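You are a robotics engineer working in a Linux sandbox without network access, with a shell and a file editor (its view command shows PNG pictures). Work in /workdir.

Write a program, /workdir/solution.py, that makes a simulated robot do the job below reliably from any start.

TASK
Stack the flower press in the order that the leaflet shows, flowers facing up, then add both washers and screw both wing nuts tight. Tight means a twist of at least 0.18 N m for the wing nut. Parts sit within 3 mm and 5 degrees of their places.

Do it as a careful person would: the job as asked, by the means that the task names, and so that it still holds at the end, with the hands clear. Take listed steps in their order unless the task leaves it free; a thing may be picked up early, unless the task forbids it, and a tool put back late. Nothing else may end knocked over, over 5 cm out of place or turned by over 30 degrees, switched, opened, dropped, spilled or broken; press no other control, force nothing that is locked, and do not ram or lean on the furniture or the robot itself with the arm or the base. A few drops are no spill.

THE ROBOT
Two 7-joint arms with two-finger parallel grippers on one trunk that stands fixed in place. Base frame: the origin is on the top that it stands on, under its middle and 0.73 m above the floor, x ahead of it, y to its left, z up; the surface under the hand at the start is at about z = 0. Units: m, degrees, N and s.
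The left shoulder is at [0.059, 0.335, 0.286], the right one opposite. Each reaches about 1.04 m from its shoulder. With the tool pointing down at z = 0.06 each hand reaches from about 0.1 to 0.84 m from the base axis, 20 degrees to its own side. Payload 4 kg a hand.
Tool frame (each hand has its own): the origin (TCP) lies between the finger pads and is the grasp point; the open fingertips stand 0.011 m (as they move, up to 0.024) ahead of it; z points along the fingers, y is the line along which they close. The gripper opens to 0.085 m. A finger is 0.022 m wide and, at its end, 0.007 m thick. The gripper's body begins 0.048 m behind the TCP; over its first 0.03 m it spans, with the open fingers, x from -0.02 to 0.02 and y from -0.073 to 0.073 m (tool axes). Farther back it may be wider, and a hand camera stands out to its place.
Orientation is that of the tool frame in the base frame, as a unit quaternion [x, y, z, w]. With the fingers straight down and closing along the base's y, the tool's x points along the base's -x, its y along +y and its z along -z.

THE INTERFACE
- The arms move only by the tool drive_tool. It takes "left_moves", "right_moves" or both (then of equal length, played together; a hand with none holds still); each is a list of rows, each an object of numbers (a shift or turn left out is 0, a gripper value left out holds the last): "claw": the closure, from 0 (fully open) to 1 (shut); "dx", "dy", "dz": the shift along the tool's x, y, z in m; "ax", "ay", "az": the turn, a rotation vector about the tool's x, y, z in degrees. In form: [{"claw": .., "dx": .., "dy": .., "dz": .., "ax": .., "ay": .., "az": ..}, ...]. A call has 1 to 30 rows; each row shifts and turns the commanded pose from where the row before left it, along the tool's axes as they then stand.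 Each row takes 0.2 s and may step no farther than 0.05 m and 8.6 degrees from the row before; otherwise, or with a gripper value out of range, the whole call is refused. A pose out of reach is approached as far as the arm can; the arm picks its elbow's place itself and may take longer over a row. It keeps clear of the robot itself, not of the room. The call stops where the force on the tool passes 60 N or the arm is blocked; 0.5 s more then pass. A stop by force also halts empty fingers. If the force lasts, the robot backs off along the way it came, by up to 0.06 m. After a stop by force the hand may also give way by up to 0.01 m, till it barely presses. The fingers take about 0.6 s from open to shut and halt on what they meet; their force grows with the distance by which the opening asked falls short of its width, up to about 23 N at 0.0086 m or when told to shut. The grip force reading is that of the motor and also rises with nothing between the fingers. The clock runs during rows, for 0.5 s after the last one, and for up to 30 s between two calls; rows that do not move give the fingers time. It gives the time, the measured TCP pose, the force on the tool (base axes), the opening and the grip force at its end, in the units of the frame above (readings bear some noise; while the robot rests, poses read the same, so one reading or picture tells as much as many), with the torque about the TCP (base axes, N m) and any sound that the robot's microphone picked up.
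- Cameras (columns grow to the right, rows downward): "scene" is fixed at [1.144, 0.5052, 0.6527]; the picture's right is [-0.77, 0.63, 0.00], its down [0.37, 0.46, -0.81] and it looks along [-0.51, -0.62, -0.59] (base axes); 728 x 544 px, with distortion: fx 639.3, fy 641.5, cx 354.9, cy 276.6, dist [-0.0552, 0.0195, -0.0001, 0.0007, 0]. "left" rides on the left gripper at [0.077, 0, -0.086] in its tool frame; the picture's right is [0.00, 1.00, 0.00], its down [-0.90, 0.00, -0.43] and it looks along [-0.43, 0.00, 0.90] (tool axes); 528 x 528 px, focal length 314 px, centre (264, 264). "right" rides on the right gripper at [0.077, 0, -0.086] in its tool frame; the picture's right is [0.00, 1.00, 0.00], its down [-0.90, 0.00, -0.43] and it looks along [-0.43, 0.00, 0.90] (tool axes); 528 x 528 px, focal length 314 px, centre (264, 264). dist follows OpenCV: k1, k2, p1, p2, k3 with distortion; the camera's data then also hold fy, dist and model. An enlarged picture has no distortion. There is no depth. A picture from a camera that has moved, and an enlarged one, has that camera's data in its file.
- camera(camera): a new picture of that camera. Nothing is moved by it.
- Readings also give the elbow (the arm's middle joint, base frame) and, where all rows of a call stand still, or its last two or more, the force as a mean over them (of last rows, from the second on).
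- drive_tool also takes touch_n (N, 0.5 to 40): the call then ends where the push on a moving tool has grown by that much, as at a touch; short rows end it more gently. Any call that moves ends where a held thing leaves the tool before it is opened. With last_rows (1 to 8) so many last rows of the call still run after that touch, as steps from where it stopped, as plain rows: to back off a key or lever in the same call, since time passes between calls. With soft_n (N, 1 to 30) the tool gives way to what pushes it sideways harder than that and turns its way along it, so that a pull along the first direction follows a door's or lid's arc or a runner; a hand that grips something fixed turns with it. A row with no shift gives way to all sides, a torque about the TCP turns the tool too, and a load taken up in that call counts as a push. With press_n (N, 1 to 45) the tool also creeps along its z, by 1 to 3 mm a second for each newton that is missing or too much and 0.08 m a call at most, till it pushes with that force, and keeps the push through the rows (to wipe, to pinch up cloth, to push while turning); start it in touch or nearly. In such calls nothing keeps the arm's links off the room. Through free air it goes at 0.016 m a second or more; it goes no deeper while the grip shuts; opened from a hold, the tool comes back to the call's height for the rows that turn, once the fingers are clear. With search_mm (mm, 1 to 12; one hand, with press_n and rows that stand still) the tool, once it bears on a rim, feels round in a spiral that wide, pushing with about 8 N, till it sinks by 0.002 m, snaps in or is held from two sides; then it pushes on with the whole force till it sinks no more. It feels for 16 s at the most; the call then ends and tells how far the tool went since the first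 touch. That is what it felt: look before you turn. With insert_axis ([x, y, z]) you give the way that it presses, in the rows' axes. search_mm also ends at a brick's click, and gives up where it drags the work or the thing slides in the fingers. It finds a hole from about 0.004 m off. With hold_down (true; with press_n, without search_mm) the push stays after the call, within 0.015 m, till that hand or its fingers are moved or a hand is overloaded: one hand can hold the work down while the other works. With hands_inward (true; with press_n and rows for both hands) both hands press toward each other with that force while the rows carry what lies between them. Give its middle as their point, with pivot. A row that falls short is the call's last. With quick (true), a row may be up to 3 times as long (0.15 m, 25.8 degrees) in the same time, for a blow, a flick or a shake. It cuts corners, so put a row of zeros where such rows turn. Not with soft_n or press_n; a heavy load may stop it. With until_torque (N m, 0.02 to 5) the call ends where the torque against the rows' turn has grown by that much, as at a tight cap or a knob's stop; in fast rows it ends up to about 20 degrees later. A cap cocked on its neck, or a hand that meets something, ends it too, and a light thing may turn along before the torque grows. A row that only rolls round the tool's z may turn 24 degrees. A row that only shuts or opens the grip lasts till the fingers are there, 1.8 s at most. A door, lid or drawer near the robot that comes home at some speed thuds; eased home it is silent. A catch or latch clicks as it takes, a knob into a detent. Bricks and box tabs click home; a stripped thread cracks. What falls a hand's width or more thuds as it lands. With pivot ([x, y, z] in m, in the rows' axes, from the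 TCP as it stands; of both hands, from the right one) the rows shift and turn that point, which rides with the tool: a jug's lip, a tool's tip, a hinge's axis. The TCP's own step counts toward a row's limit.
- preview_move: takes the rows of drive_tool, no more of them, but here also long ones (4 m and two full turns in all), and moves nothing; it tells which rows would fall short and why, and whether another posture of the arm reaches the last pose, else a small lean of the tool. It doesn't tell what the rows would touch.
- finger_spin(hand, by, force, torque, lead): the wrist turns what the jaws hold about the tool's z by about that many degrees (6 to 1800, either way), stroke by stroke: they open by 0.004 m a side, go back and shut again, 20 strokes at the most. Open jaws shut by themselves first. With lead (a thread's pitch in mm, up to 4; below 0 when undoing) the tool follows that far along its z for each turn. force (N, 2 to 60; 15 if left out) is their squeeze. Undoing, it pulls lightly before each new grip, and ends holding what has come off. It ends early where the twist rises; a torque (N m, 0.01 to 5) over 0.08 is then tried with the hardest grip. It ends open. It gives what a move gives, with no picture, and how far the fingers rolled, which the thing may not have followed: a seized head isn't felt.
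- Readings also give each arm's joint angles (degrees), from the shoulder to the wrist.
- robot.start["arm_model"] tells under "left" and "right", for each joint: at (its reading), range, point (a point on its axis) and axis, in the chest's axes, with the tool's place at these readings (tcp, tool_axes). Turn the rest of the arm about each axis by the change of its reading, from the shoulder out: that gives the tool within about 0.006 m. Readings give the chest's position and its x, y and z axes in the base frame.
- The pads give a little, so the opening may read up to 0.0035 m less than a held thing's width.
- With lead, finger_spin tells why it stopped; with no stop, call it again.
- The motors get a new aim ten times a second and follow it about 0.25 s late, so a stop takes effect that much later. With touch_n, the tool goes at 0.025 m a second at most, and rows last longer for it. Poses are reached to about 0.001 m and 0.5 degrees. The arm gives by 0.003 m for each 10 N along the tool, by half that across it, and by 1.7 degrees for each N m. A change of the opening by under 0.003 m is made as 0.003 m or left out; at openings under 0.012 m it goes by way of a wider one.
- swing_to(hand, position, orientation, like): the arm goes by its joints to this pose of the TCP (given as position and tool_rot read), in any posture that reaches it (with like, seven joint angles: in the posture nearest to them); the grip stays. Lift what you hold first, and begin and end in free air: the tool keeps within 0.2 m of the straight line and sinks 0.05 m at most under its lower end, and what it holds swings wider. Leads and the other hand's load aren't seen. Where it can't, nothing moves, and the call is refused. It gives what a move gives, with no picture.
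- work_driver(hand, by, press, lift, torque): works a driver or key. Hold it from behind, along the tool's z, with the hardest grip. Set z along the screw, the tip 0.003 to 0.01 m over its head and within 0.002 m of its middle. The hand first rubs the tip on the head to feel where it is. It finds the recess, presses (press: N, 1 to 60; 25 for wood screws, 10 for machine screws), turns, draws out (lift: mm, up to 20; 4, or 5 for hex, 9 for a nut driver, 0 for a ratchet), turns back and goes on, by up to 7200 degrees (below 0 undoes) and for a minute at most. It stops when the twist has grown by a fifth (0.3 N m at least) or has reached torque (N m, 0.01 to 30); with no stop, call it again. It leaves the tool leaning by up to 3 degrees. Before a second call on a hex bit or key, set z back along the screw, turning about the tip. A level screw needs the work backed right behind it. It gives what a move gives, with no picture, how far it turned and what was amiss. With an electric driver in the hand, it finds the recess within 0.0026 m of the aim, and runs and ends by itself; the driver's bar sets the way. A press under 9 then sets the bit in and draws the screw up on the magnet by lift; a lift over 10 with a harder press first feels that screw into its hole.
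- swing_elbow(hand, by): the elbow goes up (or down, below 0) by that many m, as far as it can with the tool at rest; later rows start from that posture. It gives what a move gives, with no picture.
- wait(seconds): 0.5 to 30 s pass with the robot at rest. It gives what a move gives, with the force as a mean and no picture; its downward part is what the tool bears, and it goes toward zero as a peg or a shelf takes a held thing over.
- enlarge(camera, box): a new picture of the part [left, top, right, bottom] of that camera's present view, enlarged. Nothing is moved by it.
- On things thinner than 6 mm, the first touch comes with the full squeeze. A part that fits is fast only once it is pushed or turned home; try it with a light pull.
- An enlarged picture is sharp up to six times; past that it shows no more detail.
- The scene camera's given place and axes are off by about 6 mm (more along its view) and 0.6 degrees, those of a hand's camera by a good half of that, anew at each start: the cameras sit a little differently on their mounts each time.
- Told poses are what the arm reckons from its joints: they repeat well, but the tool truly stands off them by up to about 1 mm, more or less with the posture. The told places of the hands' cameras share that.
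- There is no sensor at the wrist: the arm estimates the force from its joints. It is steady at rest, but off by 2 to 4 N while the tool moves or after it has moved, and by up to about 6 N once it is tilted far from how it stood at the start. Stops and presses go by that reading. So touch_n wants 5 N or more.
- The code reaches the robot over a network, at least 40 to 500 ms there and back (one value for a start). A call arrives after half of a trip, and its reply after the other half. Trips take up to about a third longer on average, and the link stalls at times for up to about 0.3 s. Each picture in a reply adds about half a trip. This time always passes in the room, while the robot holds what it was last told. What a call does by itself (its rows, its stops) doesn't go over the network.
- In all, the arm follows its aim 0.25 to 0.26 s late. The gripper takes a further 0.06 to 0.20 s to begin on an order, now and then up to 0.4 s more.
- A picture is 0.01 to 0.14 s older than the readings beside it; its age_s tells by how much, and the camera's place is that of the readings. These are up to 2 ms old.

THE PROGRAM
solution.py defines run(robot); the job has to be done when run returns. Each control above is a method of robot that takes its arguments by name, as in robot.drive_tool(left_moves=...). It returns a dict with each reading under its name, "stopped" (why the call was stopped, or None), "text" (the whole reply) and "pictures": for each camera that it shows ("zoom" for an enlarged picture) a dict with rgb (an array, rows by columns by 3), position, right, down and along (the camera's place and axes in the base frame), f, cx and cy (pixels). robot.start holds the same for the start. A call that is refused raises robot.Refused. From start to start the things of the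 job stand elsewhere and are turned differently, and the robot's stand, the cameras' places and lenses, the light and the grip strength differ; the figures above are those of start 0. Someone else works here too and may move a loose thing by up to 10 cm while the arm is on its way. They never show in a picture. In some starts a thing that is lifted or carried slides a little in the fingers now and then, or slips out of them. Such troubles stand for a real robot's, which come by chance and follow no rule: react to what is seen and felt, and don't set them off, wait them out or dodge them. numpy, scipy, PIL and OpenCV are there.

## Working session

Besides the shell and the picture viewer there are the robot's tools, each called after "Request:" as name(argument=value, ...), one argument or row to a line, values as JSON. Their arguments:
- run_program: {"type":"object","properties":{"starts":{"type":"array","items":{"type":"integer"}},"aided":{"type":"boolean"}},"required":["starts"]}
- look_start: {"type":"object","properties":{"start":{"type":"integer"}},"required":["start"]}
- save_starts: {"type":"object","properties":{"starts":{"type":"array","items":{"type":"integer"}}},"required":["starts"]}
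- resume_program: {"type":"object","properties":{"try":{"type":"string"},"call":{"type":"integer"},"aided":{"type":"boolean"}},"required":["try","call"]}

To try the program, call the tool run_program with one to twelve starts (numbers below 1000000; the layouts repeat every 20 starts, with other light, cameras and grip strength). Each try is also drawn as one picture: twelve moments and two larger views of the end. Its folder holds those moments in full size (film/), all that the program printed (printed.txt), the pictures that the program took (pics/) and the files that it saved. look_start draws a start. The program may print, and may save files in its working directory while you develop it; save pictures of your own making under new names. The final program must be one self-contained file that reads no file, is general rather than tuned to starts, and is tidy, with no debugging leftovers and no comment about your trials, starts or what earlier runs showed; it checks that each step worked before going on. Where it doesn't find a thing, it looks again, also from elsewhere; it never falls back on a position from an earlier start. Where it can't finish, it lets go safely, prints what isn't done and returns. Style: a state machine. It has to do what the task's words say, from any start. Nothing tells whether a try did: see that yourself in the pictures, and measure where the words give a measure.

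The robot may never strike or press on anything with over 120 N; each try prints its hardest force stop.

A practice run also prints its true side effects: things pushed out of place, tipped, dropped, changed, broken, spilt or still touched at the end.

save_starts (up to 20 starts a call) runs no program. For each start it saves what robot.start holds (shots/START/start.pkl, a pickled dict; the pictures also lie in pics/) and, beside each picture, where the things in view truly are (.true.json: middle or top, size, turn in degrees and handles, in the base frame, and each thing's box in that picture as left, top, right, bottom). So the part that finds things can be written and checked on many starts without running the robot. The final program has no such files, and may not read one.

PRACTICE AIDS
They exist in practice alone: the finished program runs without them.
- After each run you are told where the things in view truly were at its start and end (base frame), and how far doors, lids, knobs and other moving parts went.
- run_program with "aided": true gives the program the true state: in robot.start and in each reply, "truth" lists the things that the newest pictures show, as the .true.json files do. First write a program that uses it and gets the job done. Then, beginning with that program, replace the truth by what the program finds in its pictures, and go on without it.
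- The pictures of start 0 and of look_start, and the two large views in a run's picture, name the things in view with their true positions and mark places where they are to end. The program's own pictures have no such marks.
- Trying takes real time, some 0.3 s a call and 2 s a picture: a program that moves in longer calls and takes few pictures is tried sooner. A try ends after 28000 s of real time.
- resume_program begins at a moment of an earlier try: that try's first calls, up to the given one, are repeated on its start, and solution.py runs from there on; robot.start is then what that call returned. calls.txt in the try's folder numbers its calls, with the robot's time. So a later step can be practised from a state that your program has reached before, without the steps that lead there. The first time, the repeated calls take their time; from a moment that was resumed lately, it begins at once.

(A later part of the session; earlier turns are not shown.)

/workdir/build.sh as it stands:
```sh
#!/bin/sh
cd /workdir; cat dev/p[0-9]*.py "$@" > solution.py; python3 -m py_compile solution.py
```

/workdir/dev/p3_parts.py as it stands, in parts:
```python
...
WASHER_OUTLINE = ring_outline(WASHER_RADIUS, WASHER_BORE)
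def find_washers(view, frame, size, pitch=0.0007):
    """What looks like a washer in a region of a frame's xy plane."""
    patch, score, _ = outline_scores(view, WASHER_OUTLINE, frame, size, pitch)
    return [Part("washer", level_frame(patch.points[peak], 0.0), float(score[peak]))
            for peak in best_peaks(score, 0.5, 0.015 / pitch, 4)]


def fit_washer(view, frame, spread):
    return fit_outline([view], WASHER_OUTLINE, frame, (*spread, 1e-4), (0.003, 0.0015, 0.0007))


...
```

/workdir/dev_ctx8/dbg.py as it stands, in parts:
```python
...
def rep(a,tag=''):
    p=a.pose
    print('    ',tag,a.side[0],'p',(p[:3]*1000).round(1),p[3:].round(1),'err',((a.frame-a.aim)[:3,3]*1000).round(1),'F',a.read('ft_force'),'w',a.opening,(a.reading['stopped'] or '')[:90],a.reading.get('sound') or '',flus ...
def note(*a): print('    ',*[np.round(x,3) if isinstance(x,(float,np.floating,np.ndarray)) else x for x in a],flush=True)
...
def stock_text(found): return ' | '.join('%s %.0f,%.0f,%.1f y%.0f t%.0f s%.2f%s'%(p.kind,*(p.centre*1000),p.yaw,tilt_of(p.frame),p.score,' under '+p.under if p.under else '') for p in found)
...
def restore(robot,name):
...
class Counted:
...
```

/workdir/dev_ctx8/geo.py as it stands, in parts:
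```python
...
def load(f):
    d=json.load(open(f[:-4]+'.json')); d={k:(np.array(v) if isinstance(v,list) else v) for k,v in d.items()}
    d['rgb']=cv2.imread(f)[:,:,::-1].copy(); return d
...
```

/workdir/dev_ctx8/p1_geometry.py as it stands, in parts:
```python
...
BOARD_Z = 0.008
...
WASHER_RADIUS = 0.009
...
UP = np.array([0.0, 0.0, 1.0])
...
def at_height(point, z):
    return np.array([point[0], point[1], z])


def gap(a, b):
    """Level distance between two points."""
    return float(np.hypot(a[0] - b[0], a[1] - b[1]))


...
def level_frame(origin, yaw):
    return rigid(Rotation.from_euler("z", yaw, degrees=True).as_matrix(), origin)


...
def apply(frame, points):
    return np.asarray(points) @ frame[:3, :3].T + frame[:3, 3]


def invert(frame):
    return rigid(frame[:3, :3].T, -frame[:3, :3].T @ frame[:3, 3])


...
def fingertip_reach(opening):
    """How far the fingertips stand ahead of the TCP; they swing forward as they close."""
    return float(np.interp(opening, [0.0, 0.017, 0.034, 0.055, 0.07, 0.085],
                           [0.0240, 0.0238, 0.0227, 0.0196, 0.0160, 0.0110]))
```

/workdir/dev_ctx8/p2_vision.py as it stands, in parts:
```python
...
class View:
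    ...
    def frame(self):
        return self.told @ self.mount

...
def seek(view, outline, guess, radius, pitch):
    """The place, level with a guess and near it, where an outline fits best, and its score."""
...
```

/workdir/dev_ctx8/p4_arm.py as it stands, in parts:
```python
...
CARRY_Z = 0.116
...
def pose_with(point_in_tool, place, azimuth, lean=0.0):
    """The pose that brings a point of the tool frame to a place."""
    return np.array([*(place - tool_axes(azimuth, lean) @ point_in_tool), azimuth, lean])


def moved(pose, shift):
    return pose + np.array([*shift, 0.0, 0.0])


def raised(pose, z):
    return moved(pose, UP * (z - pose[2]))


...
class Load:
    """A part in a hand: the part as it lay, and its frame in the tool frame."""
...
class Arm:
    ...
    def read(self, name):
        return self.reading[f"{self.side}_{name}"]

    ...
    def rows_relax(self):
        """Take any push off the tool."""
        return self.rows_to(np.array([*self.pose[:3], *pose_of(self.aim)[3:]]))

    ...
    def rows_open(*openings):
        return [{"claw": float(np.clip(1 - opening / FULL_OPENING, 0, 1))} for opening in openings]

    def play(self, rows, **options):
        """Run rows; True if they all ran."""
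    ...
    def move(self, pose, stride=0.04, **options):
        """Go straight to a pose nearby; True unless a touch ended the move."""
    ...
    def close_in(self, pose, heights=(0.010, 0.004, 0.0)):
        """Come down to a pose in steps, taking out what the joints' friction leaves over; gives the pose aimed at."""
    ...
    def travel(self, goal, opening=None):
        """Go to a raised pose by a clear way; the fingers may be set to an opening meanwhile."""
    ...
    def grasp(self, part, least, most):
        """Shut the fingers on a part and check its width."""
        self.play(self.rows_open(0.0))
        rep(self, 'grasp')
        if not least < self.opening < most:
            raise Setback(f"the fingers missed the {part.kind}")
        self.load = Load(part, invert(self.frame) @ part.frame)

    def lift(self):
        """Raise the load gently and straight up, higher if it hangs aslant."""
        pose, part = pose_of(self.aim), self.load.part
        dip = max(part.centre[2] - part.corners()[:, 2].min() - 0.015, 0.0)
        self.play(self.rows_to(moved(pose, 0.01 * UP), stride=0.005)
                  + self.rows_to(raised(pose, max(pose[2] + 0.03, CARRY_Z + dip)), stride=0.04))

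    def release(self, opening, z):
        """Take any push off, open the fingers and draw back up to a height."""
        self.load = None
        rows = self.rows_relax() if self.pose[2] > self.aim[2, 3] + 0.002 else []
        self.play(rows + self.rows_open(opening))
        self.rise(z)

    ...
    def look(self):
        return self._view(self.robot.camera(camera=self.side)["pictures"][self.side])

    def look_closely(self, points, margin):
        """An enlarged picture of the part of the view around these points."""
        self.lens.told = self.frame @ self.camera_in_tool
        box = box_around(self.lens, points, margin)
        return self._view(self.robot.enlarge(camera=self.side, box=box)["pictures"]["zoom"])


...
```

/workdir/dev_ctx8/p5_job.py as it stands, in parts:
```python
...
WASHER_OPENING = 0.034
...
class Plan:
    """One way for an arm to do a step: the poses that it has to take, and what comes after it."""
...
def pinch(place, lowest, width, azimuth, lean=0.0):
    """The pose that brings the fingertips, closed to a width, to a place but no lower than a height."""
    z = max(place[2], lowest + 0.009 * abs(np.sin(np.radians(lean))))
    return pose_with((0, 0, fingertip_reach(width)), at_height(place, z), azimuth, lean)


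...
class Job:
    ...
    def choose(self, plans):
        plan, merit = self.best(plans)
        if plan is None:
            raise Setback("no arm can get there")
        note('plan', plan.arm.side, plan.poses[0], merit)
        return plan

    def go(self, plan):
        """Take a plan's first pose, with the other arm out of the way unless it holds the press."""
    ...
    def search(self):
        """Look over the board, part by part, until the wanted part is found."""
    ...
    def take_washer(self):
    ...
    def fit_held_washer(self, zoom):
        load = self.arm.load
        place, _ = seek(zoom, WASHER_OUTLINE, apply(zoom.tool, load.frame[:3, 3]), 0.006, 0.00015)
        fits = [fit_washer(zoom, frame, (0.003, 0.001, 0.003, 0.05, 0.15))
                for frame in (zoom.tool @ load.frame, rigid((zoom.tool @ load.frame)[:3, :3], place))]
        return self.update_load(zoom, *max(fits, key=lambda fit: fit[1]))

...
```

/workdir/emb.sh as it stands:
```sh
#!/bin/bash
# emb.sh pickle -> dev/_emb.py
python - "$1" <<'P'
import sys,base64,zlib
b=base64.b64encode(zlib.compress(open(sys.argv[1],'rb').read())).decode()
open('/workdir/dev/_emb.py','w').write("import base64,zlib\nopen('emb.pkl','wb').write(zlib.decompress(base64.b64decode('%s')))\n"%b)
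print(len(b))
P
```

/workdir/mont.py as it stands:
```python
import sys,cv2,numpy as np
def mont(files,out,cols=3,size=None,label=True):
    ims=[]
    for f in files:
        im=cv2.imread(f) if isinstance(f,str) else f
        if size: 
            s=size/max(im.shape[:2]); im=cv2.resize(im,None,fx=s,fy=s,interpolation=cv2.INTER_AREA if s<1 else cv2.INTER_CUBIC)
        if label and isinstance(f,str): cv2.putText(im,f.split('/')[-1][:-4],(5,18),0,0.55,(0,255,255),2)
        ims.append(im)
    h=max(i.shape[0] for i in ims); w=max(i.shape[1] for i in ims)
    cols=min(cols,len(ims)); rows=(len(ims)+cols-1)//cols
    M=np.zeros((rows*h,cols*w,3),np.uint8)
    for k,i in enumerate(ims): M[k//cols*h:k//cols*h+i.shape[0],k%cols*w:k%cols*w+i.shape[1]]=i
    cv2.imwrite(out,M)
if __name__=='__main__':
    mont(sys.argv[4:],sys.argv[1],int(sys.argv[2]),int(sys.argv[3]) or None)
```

View /workdir/v/a.png

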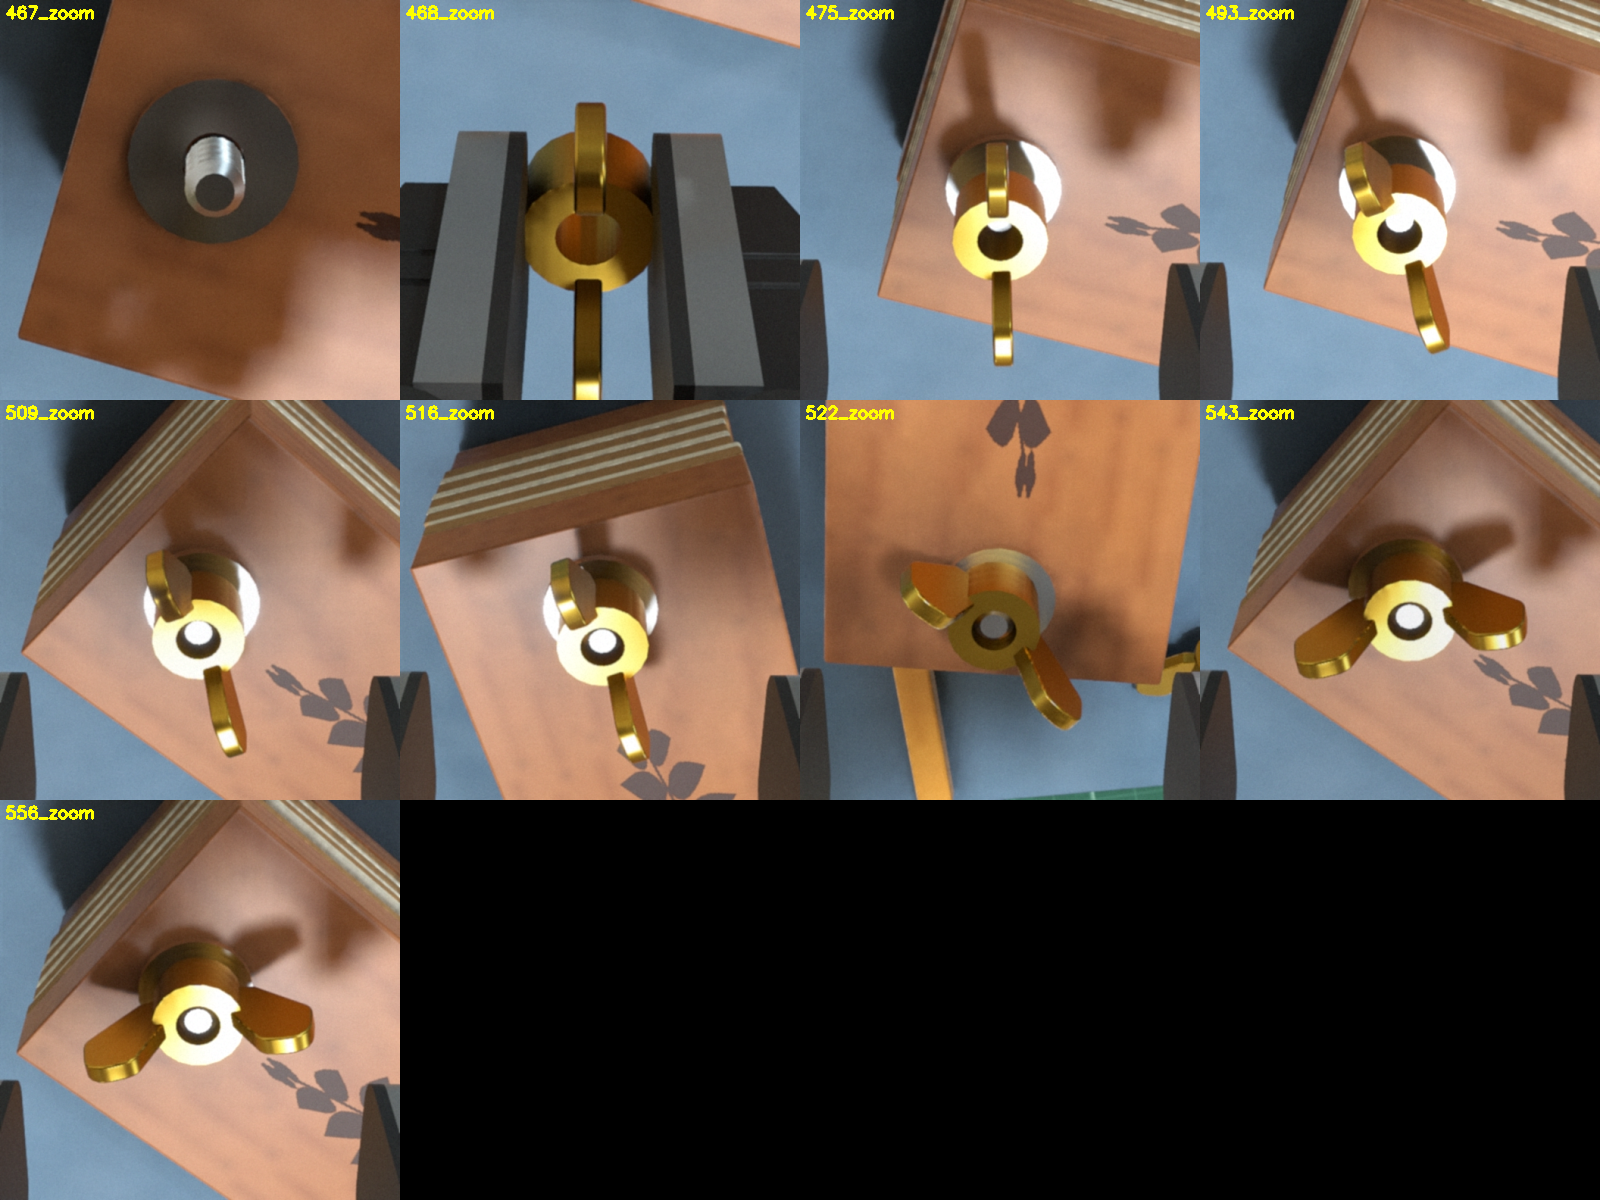

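```bash
cd /workdir && ./emb.sh runs/029_start116/job281.pkl >/dev/null; cat > /tmp/x.py <<'P'
def run(robot):
    job=restore(Counted(robot,281),'emb.pkl')
    job.search(); job.take_washer()
    arm=job.arm
    def truth():
        note([(t['name'],t['centre'],t.get('size')) for t in job.robot.last.get('truth') or [] if 'washer' in t['name']])
    spot=apply(job.room.board,(0,0,0))
    cand=[apply(job.room.board,(s*0.155,0.0,0)) for s in (1,-1)]
    spot=min(cand,key=lambda c:gap(c,arm.pose))
    note('spot',spot)
    for trial,(dz,lean) in enumerate([(0.0,0),(-0.0015,0),(0.0,15)]):
        if arm.load:
            pose=pose_with(arm.load.frame[:3,3],at_height(spot,BOARD_Z+0.0016),arm.pose[3],arm.pose[4])
            arm.travel(raised(pose,CARRY_Z)); arm.move(moved(pose,0.012*UP)); arm.move(moved(pose,-0.002*UP),touch_n=5); rep(arm,'down')
            arm.release(WASHER_OPENING,CARRY_Z)
        arm.move(np.array([*arm.pose[:4],0.0]))
        v=arm.look(); truth()
        found=find_washers(v,level_frame(at_height(spot,BOARD_Z+0.0016),0.),(0.08,0.08)); note(stock_text(found))
        w=found[0]; zoom=arm.look_closely(w.centre,0.02)
        place,score=seek(zoom,WASHER_OUTLINE,w.centre,0.006,0.00015)
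        f,s=fit_washer(zoom,level_frame(place,0.0),(0.004,0.004,0.008,0.03,0.03)); note(place,score,f[:3,3],s)
        w.frame=level_frame(place,arm.pose[3])
        grip=pinch(place-0.005*UP,BOARD_Z-0.0005,2*WASHER_RADIUS,arm.pose[3],lean)
        arm.move(raised(grip,CARRY_Z))
        aim=arm.close_in(moved(grip,0.008*UP),(0.012,0.0)); rep(arm,'above')
        free=arm.move(moved(aim,-0.011*UP),touch_n=6); rep(arm,'touch')
        arm.move(moved(arm.pose,dz*UP)); rep(arm,'set')
        try:
            arm.grasp(w,0.0145,0.0195); arm.lift(); rep(arm,'lifted')
            zoom=arm.look_closely(apply(arm.frame,arm.load.frame[:3,3]),0.014); truth(); job.fit_held_washer(zoom)
        except Setback as e:
            note('FAILED',e); arm.release(WASHER_OPENING,CARRY_Z)
P
./build.sh dev/dbg.py dev/_emb.py /tmp/x.py
```

```text
(no output)
```

Request:
resume_program(
  try="029_start116",
  call=281,
  aided=true,
)

```text
start 116: the program ran to its end; ended at 562 s after 58 calls; force stops 0; side effects: none; picture: runs/030_start116/film.png
truly, at the start (base frame, m): press base middle [0.407, 0.053, 0.041], turned 135.0 degrees; cardboard spacer middle [0.688, -0.048, 0.017], turned 133.0 degrees; fern blotter middle [0.246, 0.274, 0.016], turned 136.0 degrees; cardboard spacer middle [0.186, 0.214, 0.017], turned 134.0 degrees; poppy blotter middle [0.628, -0.108, 0.016], turned 133.0 degrees; cardboard spacer middle [0.569, -0.17, 0.017], turned 136.0 degrees; marigold blotter middle [0.126, 0.154, 0.016], turned 134.0 degrees; cardboard spacer middle [0.306, 0.334, 0.017], turned 133.0 degrees; lavender blotter middle [0.507, -0.228, 0.016], turned 136.0 degrees; cardboard spacer middle [0.497, 0.143, 0.017], turned 134.0 degrees; press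 lid middle [0.551, -0.019, 0.02], turned -127.0 degrees; washer middle [0.354, 0.191, 0.016], turned 135.0 degrees; wing nut middle [0.391, -0.025, 0.015], turned 169.0 degrees; wing nut middle [0.403, 0.132, 0.015], turned -41.0 degrees; blue project board middle [0.407, 0.053, 0.008], turned 135.0 degrees; flower press leaflet middle [0.264, -0.212, 0.133], turned 135.0 degrees
truly, at the end (base frame, m): press base middle [0.407, 0.053, 0.041], turned 135.0 degrees; cardboard spacer middle [0.406, 0.052, 0.043], turned 135.0 degrees; fern blotter middle [0.407, 0.052, 0.027], turned 135.0 degrees; cardboard spacer middle [0.407, 0.052, 0.03], turned 135.0 degrees; poppy blotter middle [0.406, 0.053, 0.033], turned 135.0 degrees; cardboard spacer middle [0.407, 0.053, 0.037], turned 135.0 degrees; marigold blotter middle [0.407, 0.052, 0.04], turned 135.0 degrees; cardboard spacer middle [0.406, 0.052, 0.049], turned 135.0 degrees; lavender blotter middle [0.407, 0.052, 0.046], turned 135.0 degrees; cardboard spacer middle [0.406, 0.052, 0.024], turned 135.0 degrees; press lid middle [0.407, 0.052, 0.057], turned 135.0 degrees; washer middle [0.552, -0.004, 0.013], turned 111.0 degrees; washer middle [0.302, 0.159, 0.009], turned 138.0 degrees; wing nut middle [0.393, -0.025, 0.015], turned 169.0 degrees; wing nut middle [0.405, 0.13, 0.015], turned -40.0 degrees; blue project board middle [0.407, 0.053, 0.008], turned 135.0 degrees
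     [('washer', [0.552, -0.004, 0.013], [0.018, 0.018, 0.002]), ('washer', [0.303, 0.158, 0.009], [0.018, 0.018, 0.002])]
     washer 304,158,9.6 y0 t0 s1.08
     [0.304 0.158 0.01 ] 1.168 [0.304 0.157 0.01 ] 1.0
     above r p [303.5 157.6  38.9] [-140.    0.] err [-0.4  0.2 -0.7] F [-0.7, 0.3, 2.0] w 0.0336  
     stop r p [303.9 157.6  31.1] [-140.    -0.1] err [0.  0.2 2.5] F [-1.2, 0.9, 1.7] w 0.0336 stopped in row 1 (right hand): the force on the tool changed by as much as was asked; the  
     touch r p [303.9 157.6  31.1] [-140.    -0.1] err [0. 0. 0.] F [-1.2, 0.9, 1.7] w 0.0336 stopped in row 1 (right hand): the force on the tool changed by as much as was asked; the  
     set r p [304.  157.5  31.1] [-140.    -0.1] err [ 0.1 -0.1  0. ] F [-1.3, 0.9, 1.4] w 0.0336  
     grasp r p [304.1 158.3  33.6] [-140.    -0.3] err [0.2 0.7 2.5] F [-1.2, 0.2, 4.1] w 0.0  
     FAILED the fingers missed the washer
     [('washer', [0.552, -0.004, 0.013], [0.018, 0.018, 0.002]), ('washer', [0.304, 0.157, 0.009], [0.018, 0.018, 0.002])]
     washer 304,156,9.6 y0 t0 s1.07
     [0.304 0.156 0.01 ] 1.119 [0.304 0.156 0.01 ] 1.0
     above r p [304.3 156.5  39.3] [-140.     0.3] err [-0.9  0.  -0.2] F [1.7, 1.4, 1.0] w 0.034  
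     touch r p [305.2 156.1  31. ] [-140.    0.] err [ 0.  -0.3  2.5] F [1.5, -0.8, 6.3] w 0.034  
     set r p [305.3 156.   31. ] [-140.     0.1] err [ 0.1 -0.1  1.5] F [0.6, -1.3, 5.7] w 0.034  
     grasp r p [305.  156.9  33.4] [-139.9   -0.2] err [-0.2  0.8  3.9] F [1.0, -0.7, 7.3] w 0.0  
     FAILED the fingers missed the washer
     [('washer', [0.552, -0.004, 0.013], [0.018, 0.018, 0.002]), ('washer', [0.304, 0.156, 0.009], [0.018, 0.018, 0.002])]
     washer 305,156,9.6 y0 t0 s1.03
     [0.304 0.156 0.01 ] 1.157 [0.304 0.156 0.01 ] 1.0
     above r p [309.  159.9  40.6] [-139.9   15. ] err [-0.3 -0.2  0.6] F [0.7, 0.5, 1.5] w 0.034  
     stop r p [309.2 159.6  33.2] [-139.9   15.1] err [-0.1 -0.5  4.1] F [-0.1, 0.4, 2.3] w 0.034 stopped in row 1 (right hand): the force on the tool changed by as much as was asked; the  
     touch r p [309.2 159.6  33.2] [-139.9   15.1] err [0. 0. 0.] F [-0.1, 0.4, 2.3] w 0.034 stopped in row 1 (right hand): the force on the tool changed by as much as was asked; the  
     set r p [309.2 159.8  33.2] [-139.9   15. ] err [0.  0.2 0. ] F [0.0, 0.6, 2.0] w 0.034  
     grasp r p [309.3 160.1  34.6] [-140.3   14.9] err [0.1 0.5 1.4] F [1.1, 0.0, 3.6] w 0.0  
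     FAILED the fingers missed the washer
```

```bash
cd /workdir && cat runs/030_start116/calls.txt | sed -n '1,3p;279,312p' | tr '\n' ';'; head -30 runs/030_start116/printed.txt | cut -c1-170
```

```text
1 0.9 s drive_tool;2 5.7 s swing_to;3 6.7 s drive_tool;279 464.0 s drive_tool;280 465.3 s drive_tool;281 465.6 s camera;282 468.8 s drive_tool;283 469.2 s camera;284 474.4 s drive_tool;285 481.6 s drive_tool;286 484.6 s drive_tool;287 484.9 s camera;288 485.4 s enlarge;289 492.1 s drive_tool;290 496.3 s swing_to;291 502.8 s drive_tool;292 504.0 s drive_tool;293 505.8 s drive_tool;294 506.8 s drive_tool;295 507.9 s drive_tool;296 509.1 s drive_tool;297 510.3 s drive_tool;298 512.2 s drive_tool;299 513.5 s drive_tool;300 514.7 s drive_tool;301 516.2 s drive_tool;302 517.6 s drive_tool;303 519.2 s drive_tool;304 520.4 s drive_tool;305 520.7 s camera;306 521.2 s enlarge;307 522.4 s drive_tool;308 523.6 s drive_tool;309 524.6 s drive_tool;310 526.4 s drive_tool;311 527.4 s drive_tool;312 528.8 s drive_tool;     plan left [   0.415    0.05     0.258 -134.       0.   ] 0.678
     q l [-1, 38, -69, 87, 36, 80, 63] swivel 42 [-0.1 -0.5 -0.6] [ 0.2 -0.  -0.3]
     stock washer 353,193,15.0 y0 t0 s0.82
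     plan right [  0.35    0.19    0.116 220.    -10.   ] 1.17
     q l [-76, 24, -53, 74, 19, 91, 56] swivel 26 [-0.   0.7 -0.2] [ 0.  -0.   0.2]
     q r [30, 68, -80, 80, 76, 80, 112] swivel 70 [-0.1 -0.1  0.9] [ 0.3 -0.  -0.1]
     stock washer 355,191,15.0 y0 t0 s1.02
     washer [0.355 0.191 0.015] 0.97 [0.354 0.191 0.017] 0.025 1.0
     plan right [  0.351   0.188   0.116 220.    -10.   ] 1.506
     q r [-84, 40, -89, 74, 41, 102, 56] swivel 58 [ 1.4 -0.1  0.2] [-0.   0.3  0.1]
     q r [35, 56, -58, 80, 58, 65, 119] swivel 46 [-0.7 -0.5  0. ] [ 0.3 -0.1  0. ]
     grasp r p [350.7 188.   35.6] [-140.    -9.8] err [-0.2  0.3  0.4] F [-0.8, -0.4, 1.5] w 0.0176  
     spot [0.304 0.158 0.008]
     q r [34, 52, -59, 92, 58, 61, 111] swivel 44 [-0.4 -0.1 -0.5] [ 0. -0. -0.]
     stop r p [300.6 155.   33.9] [-140.    -9.7] err [0.3 0.1 7.3] F [-1.2, 2.1, 1.5] w 0.0176 stopped in row 1 (right hand): the force on the tool changed by as much as
     down r p [300.6 155.   33.9] [-140.    -9.7] err [0. 0. 0.] F [-1.2, 2.1, 1.5] w 0.0176 stopped in row 1 (right hand): the force on the tool changed by as much as wa
     [('washer', [0.552, -0.004, 0.013], [0.018, 0.018, 0.002]), ('washer', [0.303, 0.158, 0.009], [0.018, 0.018, 0.002])]
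     washer 304,158,9.6 y0 t0 s1.08
     [0.304 0.158 0.01 ] 1.168 [0.304 0.157 0.01 ] 1.0
     above r p [303.5 157.6  38.9] [-140.    0.] err [-0.4  0.2 -0.7] F [-0.7, 0.3, 2.0] w 0.0336  
     stop r p [303.9 157.6  31.1] [-140.    -0.1] err [0.  0.2 2.5] F [-1.2, 0.9, 1.7] w 0.0336 stopped in row 1 (right hand): the force on the tool changed by as much as
     touch r p [303.9 157.6  31.1] [-140.    -0.1] err [0. 0. 0.] F [-1.2, 0.9, 1.7] w 0.0336 stopped in row 1 (right hand): the force on the tool changed by as much as w
     set r p [304.  157.5  31.1] [-140.    -0.1] err [ 0.1 -0.1  0. ] F [-1.3, 0.9, 1.4] w 0.0336  
     grasp r p [304.1 158.3  33.6] [-140.    -0.3] err [0.2 0.7 2.5] F [-1.2, 0.2, 4.1] w 0.0  
     FAILED the fingers missed the washer
     [('washer', [0.552, -0.004, 0.013], [0.018, 0.018, 0.002]), ('washer', [0.304, 0.157, 0.009], [0.018, 0.018, 0.002])]
     washer 304,156,9.6 y0 t0 s1.07
     [0.304 0.156 0.01 ] 1.119 [0.304 0.156 0.01 ] 1.0
     above r p [304.3 156.5  39.3] [-140.     0.3] err [-0.9  0.  -0.2] F [1.7, 1.4, 1.0] w 0.034  
     touch r p [305.2 156.1  31. ] [-140.    0.] err [ 0.  -0.3  2.5] F [1.5, -0.8, 6.3] w 0.034  
```

```bash
cd /workdir && cat > /tmp/x.py <<'P'
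def run(robot):
    job=restore(Counted(robot,281),'emb.pkl')
    job.search(); job.take_washer()
    arm=job.arm
    def truth():
        note([(t['centre']) for t in job.robot.last.get('truth') or [] if 'washer' in t['name']][-1:])
    cand=[apply(job.room.board,(s*0.155,0.0,0)) for s in (1,-1)]
    spot=min(cand,key=lambda c:gap(c,arm.pose))
    for trial,(dz,seq) in enumerate([(0.0005,(0.0165,)),(-0.001,(0.0165,)),(-0.004,(0.0165,)),(-0.008,(0.0165,)),(-0.008,(0.0,)),(-0.012,(0.012,))]):
        note('TRIAL',dz,seq)
        if arm.load:
            pose=pose_with(arm.load.frame[:3,3],at_height(spot,BOARD_Z+0.0016),arm.pose[3],arm.pose[4])
            arm.travel(raised(pose,CARRY_Z)); arm.move(moved(pose,0.012*UP)); arm.move(moved(pose,-0.002*UP),touch_n=5)
            arm.release(WASHER_OPENING,CARRY_Z)
        arm.move(np.array([*arm.pose[:4],0.0]))
        v=arm.look()
        found=find_washers(v,level_frame(at_height(spot,BOARD_Z+0.0016),0.),(0.12,0.12))
        w=found[0]; zoom=arm.look_closely(w.centre,0.02)
        place,score=seek(zoom,WASHER_OUTLINE,w.centre,0.006,0.00015)
        w.frame=level_frame(place,arm.pose[3])
        grip=pinch(place-0.005*UP,BOARD_Z-0.0005,2*WASHER_RADIUS,arm.pose[3],0)
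        arm.play(arm.rows_open(0.022))
        arm.move(raised(grip,CARRY_Z))
        aim=arm.close_in(moved(grip,0.008*UP),(0.012,0.0))
        free=arm.move(moved(aim,-0.012*UP),touch_n=6); rep(arm,'touch')
        arm.move(moved(arm.pose,dz*UP)); rep(arm,'set')
        arm.look_closely(place,0.016)
        for o in seq:
            arm.play(arm.rows_open(o)); rep(arm,'closed %.1f'%arm.read('grip_force'))
        arm.look_closely(place,0.016); truth()
        arm.load=Load(w,invert(arm.frame)@w.frame)
        try:
            arm.play(arm.rows_relax()); arm.lift(); rep(arm,'lifted')
            zoom=arm.look_closely(apply(arm.frame,arm.load.frame[:3,3]),0.014); truth(); job.fit_held_washer(zoom)
        except Setback as e:
            note('FAILED',e); arm.release(WASHER_OPENING,CARRY_Z)
P
./build.sh dev/dbg.py dev/_emb.py /tmp/x.py
```

```text
(no output)
```

Request:
resume_program(
  try="029_start116",
  call=281,
  aided=true,
)

```text
start 116: the program ran to its end; ended at 630 s after 121 calls; force stops 1, the hardest at 60 N; side effects: none; picture: runs/031_start116/film.png
truly, at the start (base frame, m): press base middle [0.407, 0.053, 0.041], turned 135.0 degrees; cardboard spacer middle [0.688, -0.048, 0.017], turned 133.0 degrees; fern blotter middle [0.246, 0.274, 0.016], turned 136.0 degrees; cardboard spacer middle [0.186, 0.214, 0.017], turned 134.0 degrees; poppy blotter middle [0.628, -0.108, 0.016], turned 133.0 degrees; cardboard spacer middle [0.569, -0.17, 0.017], turned 136.0 degrees; marigold blotter middle [0.126, 0.154, 0.016], turned 134.0 degrees; cardboard spacer middle [0.306, 0.334, 0.017], turned 133.0 degrees; lavender blotter middle [0.507, -0.228, 0.016], turned 136.0 degrees; cardboard spacer middle [0.497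, 0.143, 0.017], turned 134.0 degrees; press lid middle [0.551, -0.019, 0.02], turned -127.0 degrees; washer middle [0.354, 0.191, 0.016], turned 135.0 degrees; wing nut middle [0.391, -0.025, 0.015], turned 169.0 degrees; wing nut middle [0.403, 0.132, 0.015], turned -41.0 degrees; blue project board middle [0.407, 0.053, 0.008], turned 135.0 degrees; flower press leaflet middle [0.264, -0.212, 0.133], turned 135.0 degrees
truly, at the end (base frame, m): press base middle [0.407, 0.053, 0.041], turned 135.0 degrees; cardboard spacer middle [0.406, 0.052, 0.043], turned 135.0 degrees; fern blotter middle [0.407, 0.053, 0.027], turned 135.0 degrees; cardboard spacer middle [0.408, 0.052, 0.03], turned 135.0 degrees; poppy blotter middle [0.406, 0.053, 0.033], turned 135.0 degrees; cardboard spacer middle [0.407, 0.053, 0.037], turned 135.0 degrees; marigold blotter middle [0.407, 0.052, 0.04], turned 135.0 degrees; cardboard spacer middle [0.406, 0.052, 0.049], turned 135.0 degrees; lavender blotter middle [0.407, 0.052, 0.046], turned 135.0 degrees; cardboard spacer middle [0.406, 0.052, 0.024], turned 135.0 degrees; press lid middle [0.407, 0.052, 0.057], turned 135.0 degrees; washer middle [0.552, -0.004, 0.013], turned 111.0 degrees; washer middle [0.302, 0.16, 0.009], turned 139.0 degrees; wing nut middle [0.393, -0.025, 0.015], turned 169.0 degrees; wing nut middle [0.405, 0.13, 0.015], turned -40.0 degrees; blue project board middle [0.407, 0.053, 0.008], turned 135.0 degrees
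.0216 stopped in row 1 (right hand): the force on the tool changed by as much as was asked; the  
     touch r p [302.8 155.8  32. ] [-140.2   -0. ] err [0. 0. 0.] F [-1.1, 0.6, 3.2] w 0.0216 stopped in row 1 (right hand): the force on the tool changed by as much as was asked; the  
     set r p [302.9 155.9  31.9] [-140.2    0. ] err [0.1 0.1 7.9] F [-2.6, -4.1, 17.5] w 0.022  
     closed 3.1 r p [303.3 156.6  32.9] [-140.2   -0.3] err [0.5 0.8 8.9] F [-3.0, -3.1, 18.0] w 0.0156  
     [[0.303, 0.157, 0.009]]
     lifted r p [304.2 156.5 114.9] [-140.2    0.3] err [ 0.9 -0.1 -1.1] F [-0.7, 1.9, 2.3] w 0.0148  
     [[0.303, 0.156, 0.009]]
     in hand [ 1.3 -8.2  0.4] [-0.1 10.7  0. ] 0.243
     FAILED the washer cannot be made out in the hand
     TRIAL -0.008 (0.0,)
     stop r p [303.  157.3  31.9] [-140.1   -0.3] err [-0.4  0.1  4. ] F [0.6, 0.7, 2.2] w 0.022 stopped in row 1 (right hand): the force on the tool changed by as much as was asked; the  
     touch r p [303.  157.3  31.9] [-140.1   -0.3] err [0. 0. 0.] F [0.6, 0.7, 2.2] w 0.022 stopped in row 1 (right hand): the force on the tool changed by as much as was asked; the  
     set r p [303.2 157.5  31.9] [-140.2   -0.4] err [0.2 0.2 8. ] F [-0.7, -3.4, 15.7] w 0.0224  
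     closed 5.3 r p [304.4 159.5  33.3] [-140.1   -0.7] err [1.4 2.2 9.4] F [-0.9, -1.0, 16.2] w 0.0  
     [[0.303, 0.157, 0.009]]
     stop r p [304.8 158.9  33.5] [-140.1   -0.3] err [ 0.4 -0.6  0.2] F [-0.2, 1.4, 1.3] w 0.0 stopped in row 1 (right hand): the held thing left the tool; the commanded pose is now the 
     FAILED the washer slipped out of the fingers
     TRIAL -0.012 (0.012,)
     stop r p [302.3 157.6  32.2] [-140.2    0.1] err [-0.2 -0.5  5. ] F [1.1, 0.2, 3.8] w 0.022 stopped in row 1 (right hand): the force on the tool changed by as much as was asked; the  
     touch r p [302.3 157.6  32.2] [-140.2    0.1] err [0. 0. 0.] F [1.1, 0.2, 3.8] w 0.022 stopped in row 1 (right hand): the force on the tool changed by as much as was asked; the  
     set r p [302.  158.   32.1] [-140.2    0. ] err [-0.3  0.4 11.9] F [-1.8, -7.4, 26.0] w 0.0228  
     closed 4.6 r p [302.5 160.6  33.7] [-140.1   -0.2] err [ 0.2  3.  13.5] F [-1.9, -4.9, 24.3] w 0.0096  
     [[0.302, 0.16, 0.009]]
     stop r p [303.1 160.7  33.9] [-140.2    0. ] err [0.6 0.1 0.2] F [0.4, -0.8, 1.2] w 0.0124 stopped in row 1 (right hand): the held thing left the tool; the commanded pose is now the 
     FAILED the washer slipped out of the fingers
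```

```bash
cd /workdir; cut -c1-130 runs/031_start116/printed.txt | grep -v "^     q \|stop " | tail -60; P=runs/031_start116/pics; ls $P | grep zoom.png | tr '\n' ' '
```

```text
     plan left [   0.415    0.05     0.258 -134.       0.   ] 0.678
     stock washer 354,193,15.0 y0 t0 s0.82
     plan right [  0.351   0.19    0.116 220.    -10.   ] 1.182
     stock washer 355,191,15.0 y0 t0 s1.02
     washer [0.355 0.191 0.015] 0.975 [0.354 0.191 0.017] 0.03 1.0
     plan right [  0.351   0.188   0.116 220.    -10.   ] 1.503
     grasp r p [351.1 188.6  34.9] [-140.1   -9.6] err [-0.3  0.5 -0.1] F [-0.3, -0.2, 2.1] w 0.0176  
     TRIAL 0.0 (0.0165,)
     touch r p [304.1 155.8  32. ] [-140.1   -0. ] err [0. 0. 0.] F [-1.0, 1.4, 3.2] w 0.0224 stopped in row 1 (right hand): the f
     set r p [304.1 155.8  32. ] [-140.1   -0. ] err [-0.   0.  -0.5] F [-1.1, 1.4, 2.6] w 0.0224  
     closed 0.1 r p [304.1 156.1  33. ] [-140.1   -0. ] err [-0.   0.3  0.5] F [-1.3, 1.8, 3.9] w 0.0164  
     [[0.304, 0.156, 0.009]]
     lifted r p [303.5 157.3 115.9] [-140.1   -0.1] err [-0.7  1.2 -0.1] F [0.5, 0.3, 1.8] w 0.0164  
     [[0.304, 0.156, 0.009]]
     in hand [ 0.4 -6.1  0.5] [-0.  10.2 -0. ] 0.182
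     FAILED the washer cannot be made out in the hand
     TRIAL -0.001 (0.0165,)
     touch r p [304.3 156.9  32.1] [-140.1    0.3] err [0. 0. 0.] F [-0.9, -0.8, 1.3] w 0.0216 stopped in row 1 (right hand): the 
     set r p [304.7 157.   32. ] [-140.2    0.1] err [0.4 0.1 0.9] F [-1.7, -1.0, 3.2] w 0.0216  
     closed 0.4 r p [305.5 157.   33.6] [-140.2    0.2] err [0. 0. 0.] F [0.2, 0.3, 4.3] w 0.0156 stopped in row 1 (right hand): t
     [[0.304, 0.157, 0.009]]
     lifted r p [304.5 156.6 114.9] [-140.2    0.1] err [-1.  -0.4 -1.1] F [1.3, 0.3, -0.2] w 0.0156  
     [[0.304, 0.156, 0.009]]
     in hand [ 2.9  5.4 -0.3] [  0.7 -15.5   0. ] 0.18
     FAILED the washer cannot be made out in the hand
     TRIAL -0.004 (0.0165,)
     touch r p [303.4 156.7  32.2] [-140.2   -0. ] err [0. 0. 0.] F [0.6, -2.2, 1.2] w 0.0224 stopped in row 1 (right hand): the f
     set r p [303.7 156.7  32.2] [-140.2    0.1] err [0.3 0.  4. ] F [-0.3, -2.0, 6.9] w 0.0224  
     closed 0.4 r p [303.9 156.7  32.5] [-140.2   -0.1] err [0.5 0.  4.3] F [-0.2, -2.3, 8.7] w 0.0168  
     [[0.304, 0.157, 0.009]]
     lifted r p [304.4 155.9 116.2] [-140.2   -0.1] err [ 0.5 -0.8  0.2] F [1.2, 0.1, 0.1] w 0.0168  
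     [[0.304, 0.156, 0.009]]
     in hand [0.7 2.7 2. ] [ 1.2  5.9 -0. ] 0.23
     FAILED the washer cannot be made out in the hand
     TRIAL -0.008 (0.0165,)
     touch r p [302.8 155.8  32. ] [-140.2   -0. ] err [0. 0. 0.] F [-1.1, 0.6, 3.2] w 0.0216 stopped in row 1 (right hand): the f
     set r p [302.9 155.9  31.9] [-140.2    0. ] err [0.1 0.1 7.9] F [-2.6, -4.1, 17.5] w 0.022  
     closed 3.1 r p [303.3 156.6  32.9] [-140.2   -0.3] err [0.5 0.8 8.9] F [-3.0, -3.1, 18.0] w 0.0156  
     [[0.303, 0.157, 0.009]]
     lifted r p [304.2 156.5 114.9] [-140.2    0.3] err [ 0.9 -0.1 -1.1] F [-0.7, 1.9, 2.3] w 0.0148  
     [[0.303, 0.156, 0.009]]
     in hand [ 1.3 -8.2  0.4] [-0.1 10.7  0. ] 0.243
     FAILED the washer cannot be made out in the hand
     TRIAL -0.008 (0.0,)
     touch r p [303.  157.3  31.9] [-140.1   -0.3] err [0. 0. 0.] F [0.6, 0.7, 2.2] w 0.022 stopped in row 1 (right hand): the for
     set r p [303.2 157.5  31.9] [-140.2   -0.4] err [0.2 0.2 8. ] F [-0.7, -3.4, 15.7] w 0.0224  
     closed 5.3 r p [304.4 159.5  33.3] [-140.1   -0.7] err [1.4 2.2 9.4] F [-0.9, -1.0, 16.2] w 0.0  
     [[0.303, 0.157, 0.009]]
     FAILED the washer slipped out of the fingers
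     TRIAL -0.012 (0.012,)
     touch r p [302.3 157.6  32.2] [-140.2    0.1] err [0. 0. 0.] F [1.1, 0.2, 3.8] w 0.022 stopped in row 1 (right hand): the for
     set r p [302.  158.   32.1] [-140.2    0. ] err [-0.3  0.4 11.9] F [-1.8, -7.4, 26.0] w 0.0228  
     closed 4.6 r p [302.5 160.6  33.7] [-140.1   -0.2] err [ 0.2  3.  13.5] F [-1.9, -4.9, 24.3] w 0.0096  
     [[0.302, 0.16, 0.009]]
     FAILED the washer slipped out of the fingers
331_zoom.png 351_zoom.png 358_zoom.png 360_zoom.png 363_zoom.png 367_zoom.png 375_zoom.png 377_zoom.png 380_zoom.png 384_zoom.png 393_zoom.png 395_zoom.png 398_zoom.png 402_zoom.png 412_zoom.png 414_zoom.png 417_zoom.png 421_zoom.png 429_zoom.png 432_zoom.png 438_zoom.png 445_zoom.png 447_zoom.png 
```

```bash
cd /workdir && grep -n "stop " runs/031_start116/printed.txt | grep -v "changed by as much" | cut -c1-260; P=runs/031_start116/pics; python3 mont.py v/a.png 4 420 $P/358_zoom.png $P/360_zoom.png $P/375_zoom.png $P/377_zoom.png $P/393_zoom.png $P/395_zoom.png $P/412_zoom.png $P/414_zoom.png
```

```text
29:     stop r p [305.5 157.   33.6] [-140.2    0.2] err [1.2 0.1 2.5] F [0.2, 0.3, 4.3] w 0.0156 stopped in row 1 (right hand): the force on the tool passed its limit at 60 N (the reading 
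62:     stop r p [304.8 158.9  33.5] [-140.1   -0.3] err [ 0.4 -0.6  0.2] F [-0.2, 1.4, 1.3] w 0.0 stopped in row 1 (right hand): the held thing left the tool; the commanded pose is now the 
70:     stop r p [303.1 160.7  33.9] [-140.2    0. ] err [0.6 0.1 0.2] F [0.4, -0.8, 1.2] w 0.0124 stopped in row 1 (right hand): the held thing left the tool; the commanded pose is now the 
```

View /workdir/v/a.png

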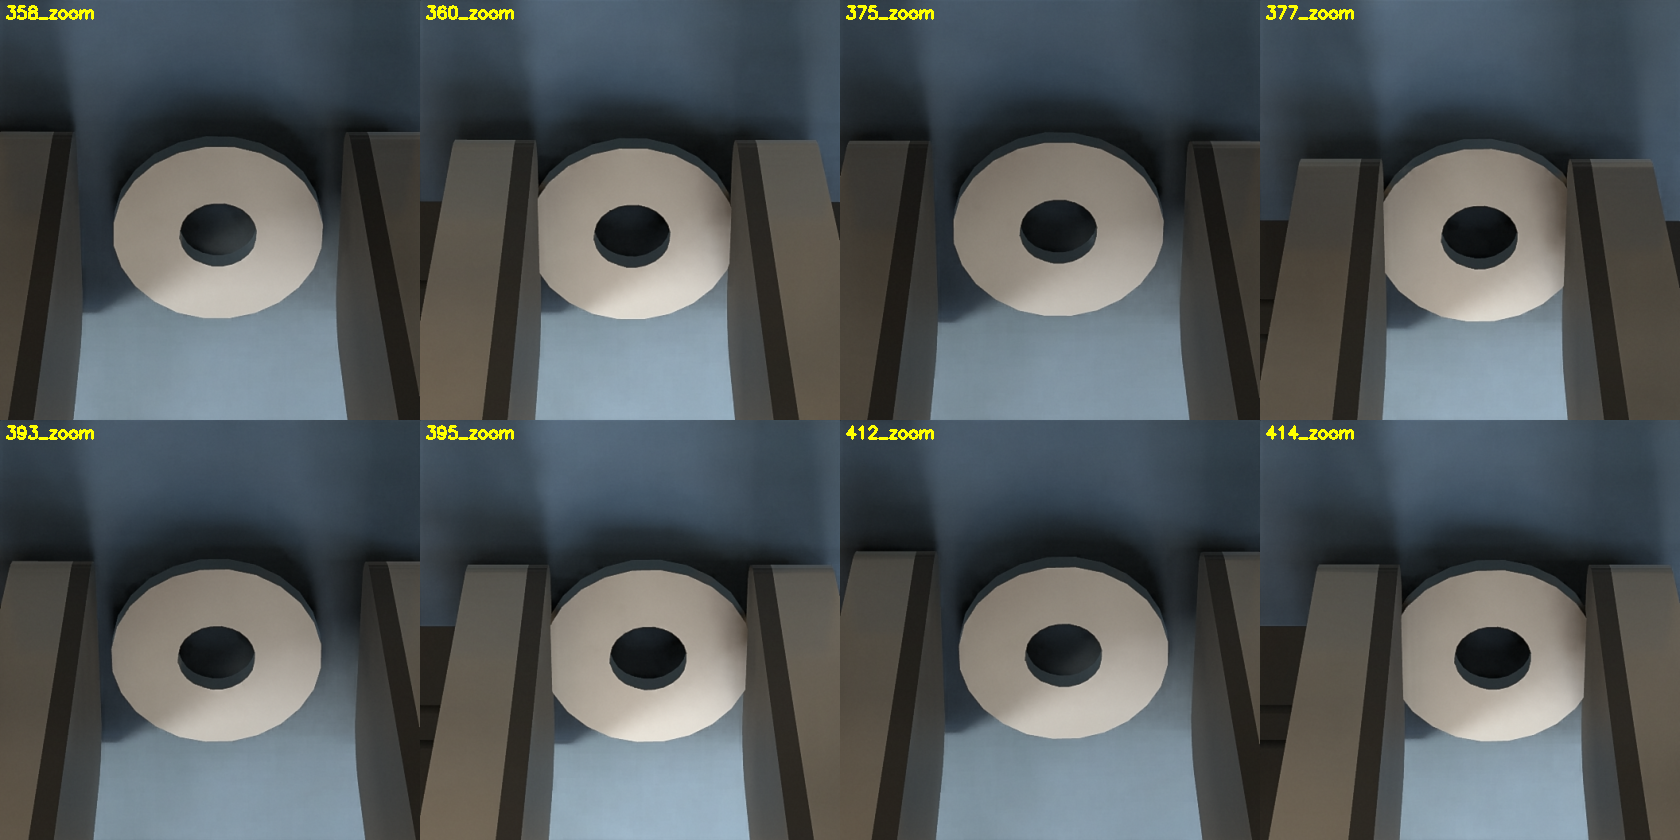

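```bash
cd /workdir && cat > /tmp/x.py <<'P'
def run(robot):
    job=restore(Counted(robot,281),'emb.pkl')
    job.search(); job.take_washer()
    def truth():
        T=[(t['centre']) for t in job.robot.last.get('truth') or [] if 'washer' in t['name']]; T.sort(key=lambda c:gap(c,spot)); note(T[:1]); return np.array(T[0])
    arm=job.arm
    cand=[apply(job.room.board,(s*0.155,0.0,0)) for s in (1,-1)]
    spot=min(cand,key=lambda c:gap(c,arm.pose))
    pose=pose_with(arm.load.frame[:3,3],at_height(spot,BOARD_Z+0.0016),arm.pose[3],arm.pose[4])
    arm.travel(raised(pose,CARRY_Z)); arm.move(moved(pose,0.012*UP)); arm.move(moved(pose,-0.002*UP),touch_n=5)
    arm.release(WASHER_OPENING,CARRY_Z)
    arm.look(); place=truth()
    for trial,(lean,dz,o) in enumerate([(60,-0.002,0.0),(60,-0.002,0.0165),(45,-0.002,0.0),(68,-0.002,0.0),(-55,-0.002,0.0)]):
        note('TRIAL',lean,dz,o)
        corner=np.array([-0.0095*np.sign(lean),0,fingertip_reach(0.018)-0.0005])
        plans=[Plan(a,[raised(g,CARRY_Z),g],0.023) for a in job.arms for az in range(0,360,15) for g in [pose_with(corner,at_height(place,BOARD_Z),az,lean)]]
        try:
            grip=job.go(job.choose(plans)).poses[1]; arm=job.arm
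            aim=arm.close_in(moved(grip,0.008*UP),(0.012,0.0))
            free=arm.move(moved(aim,-0.012*UP),touch_n=6); rep(arm,'touch'); note('dz',(arm.pose[2]-grip[2])*1000)
            arm.move(moved(arm.pose,dz*UP)); rep(arm,'set')
            arm.look_closely(place,0.016)
            arm.play(arm.rows_open(o)); rep(arm,'closed %.1f'%arm.read('grip_force'))
            arm.look_closely(place,0.016)
            arm.play(arm.rows_relax()); arm.move(moved(arm.pose,0.015*UP),stride=0.005); rep(arm,'lifted')
            arm.look_closely(place+0.015*UP,0.016); truth()
            arm.move(moved(arm.pose,-0.013*UP))
            arm.release(0.023,CARRY_Z); arm.look(); place=truth()
        except Setback as e:
            note('FAILED',e)
P
./build.sh dev/dbg.py dev/_emb.py /tmp/x.py
```

```text
(no output)
```

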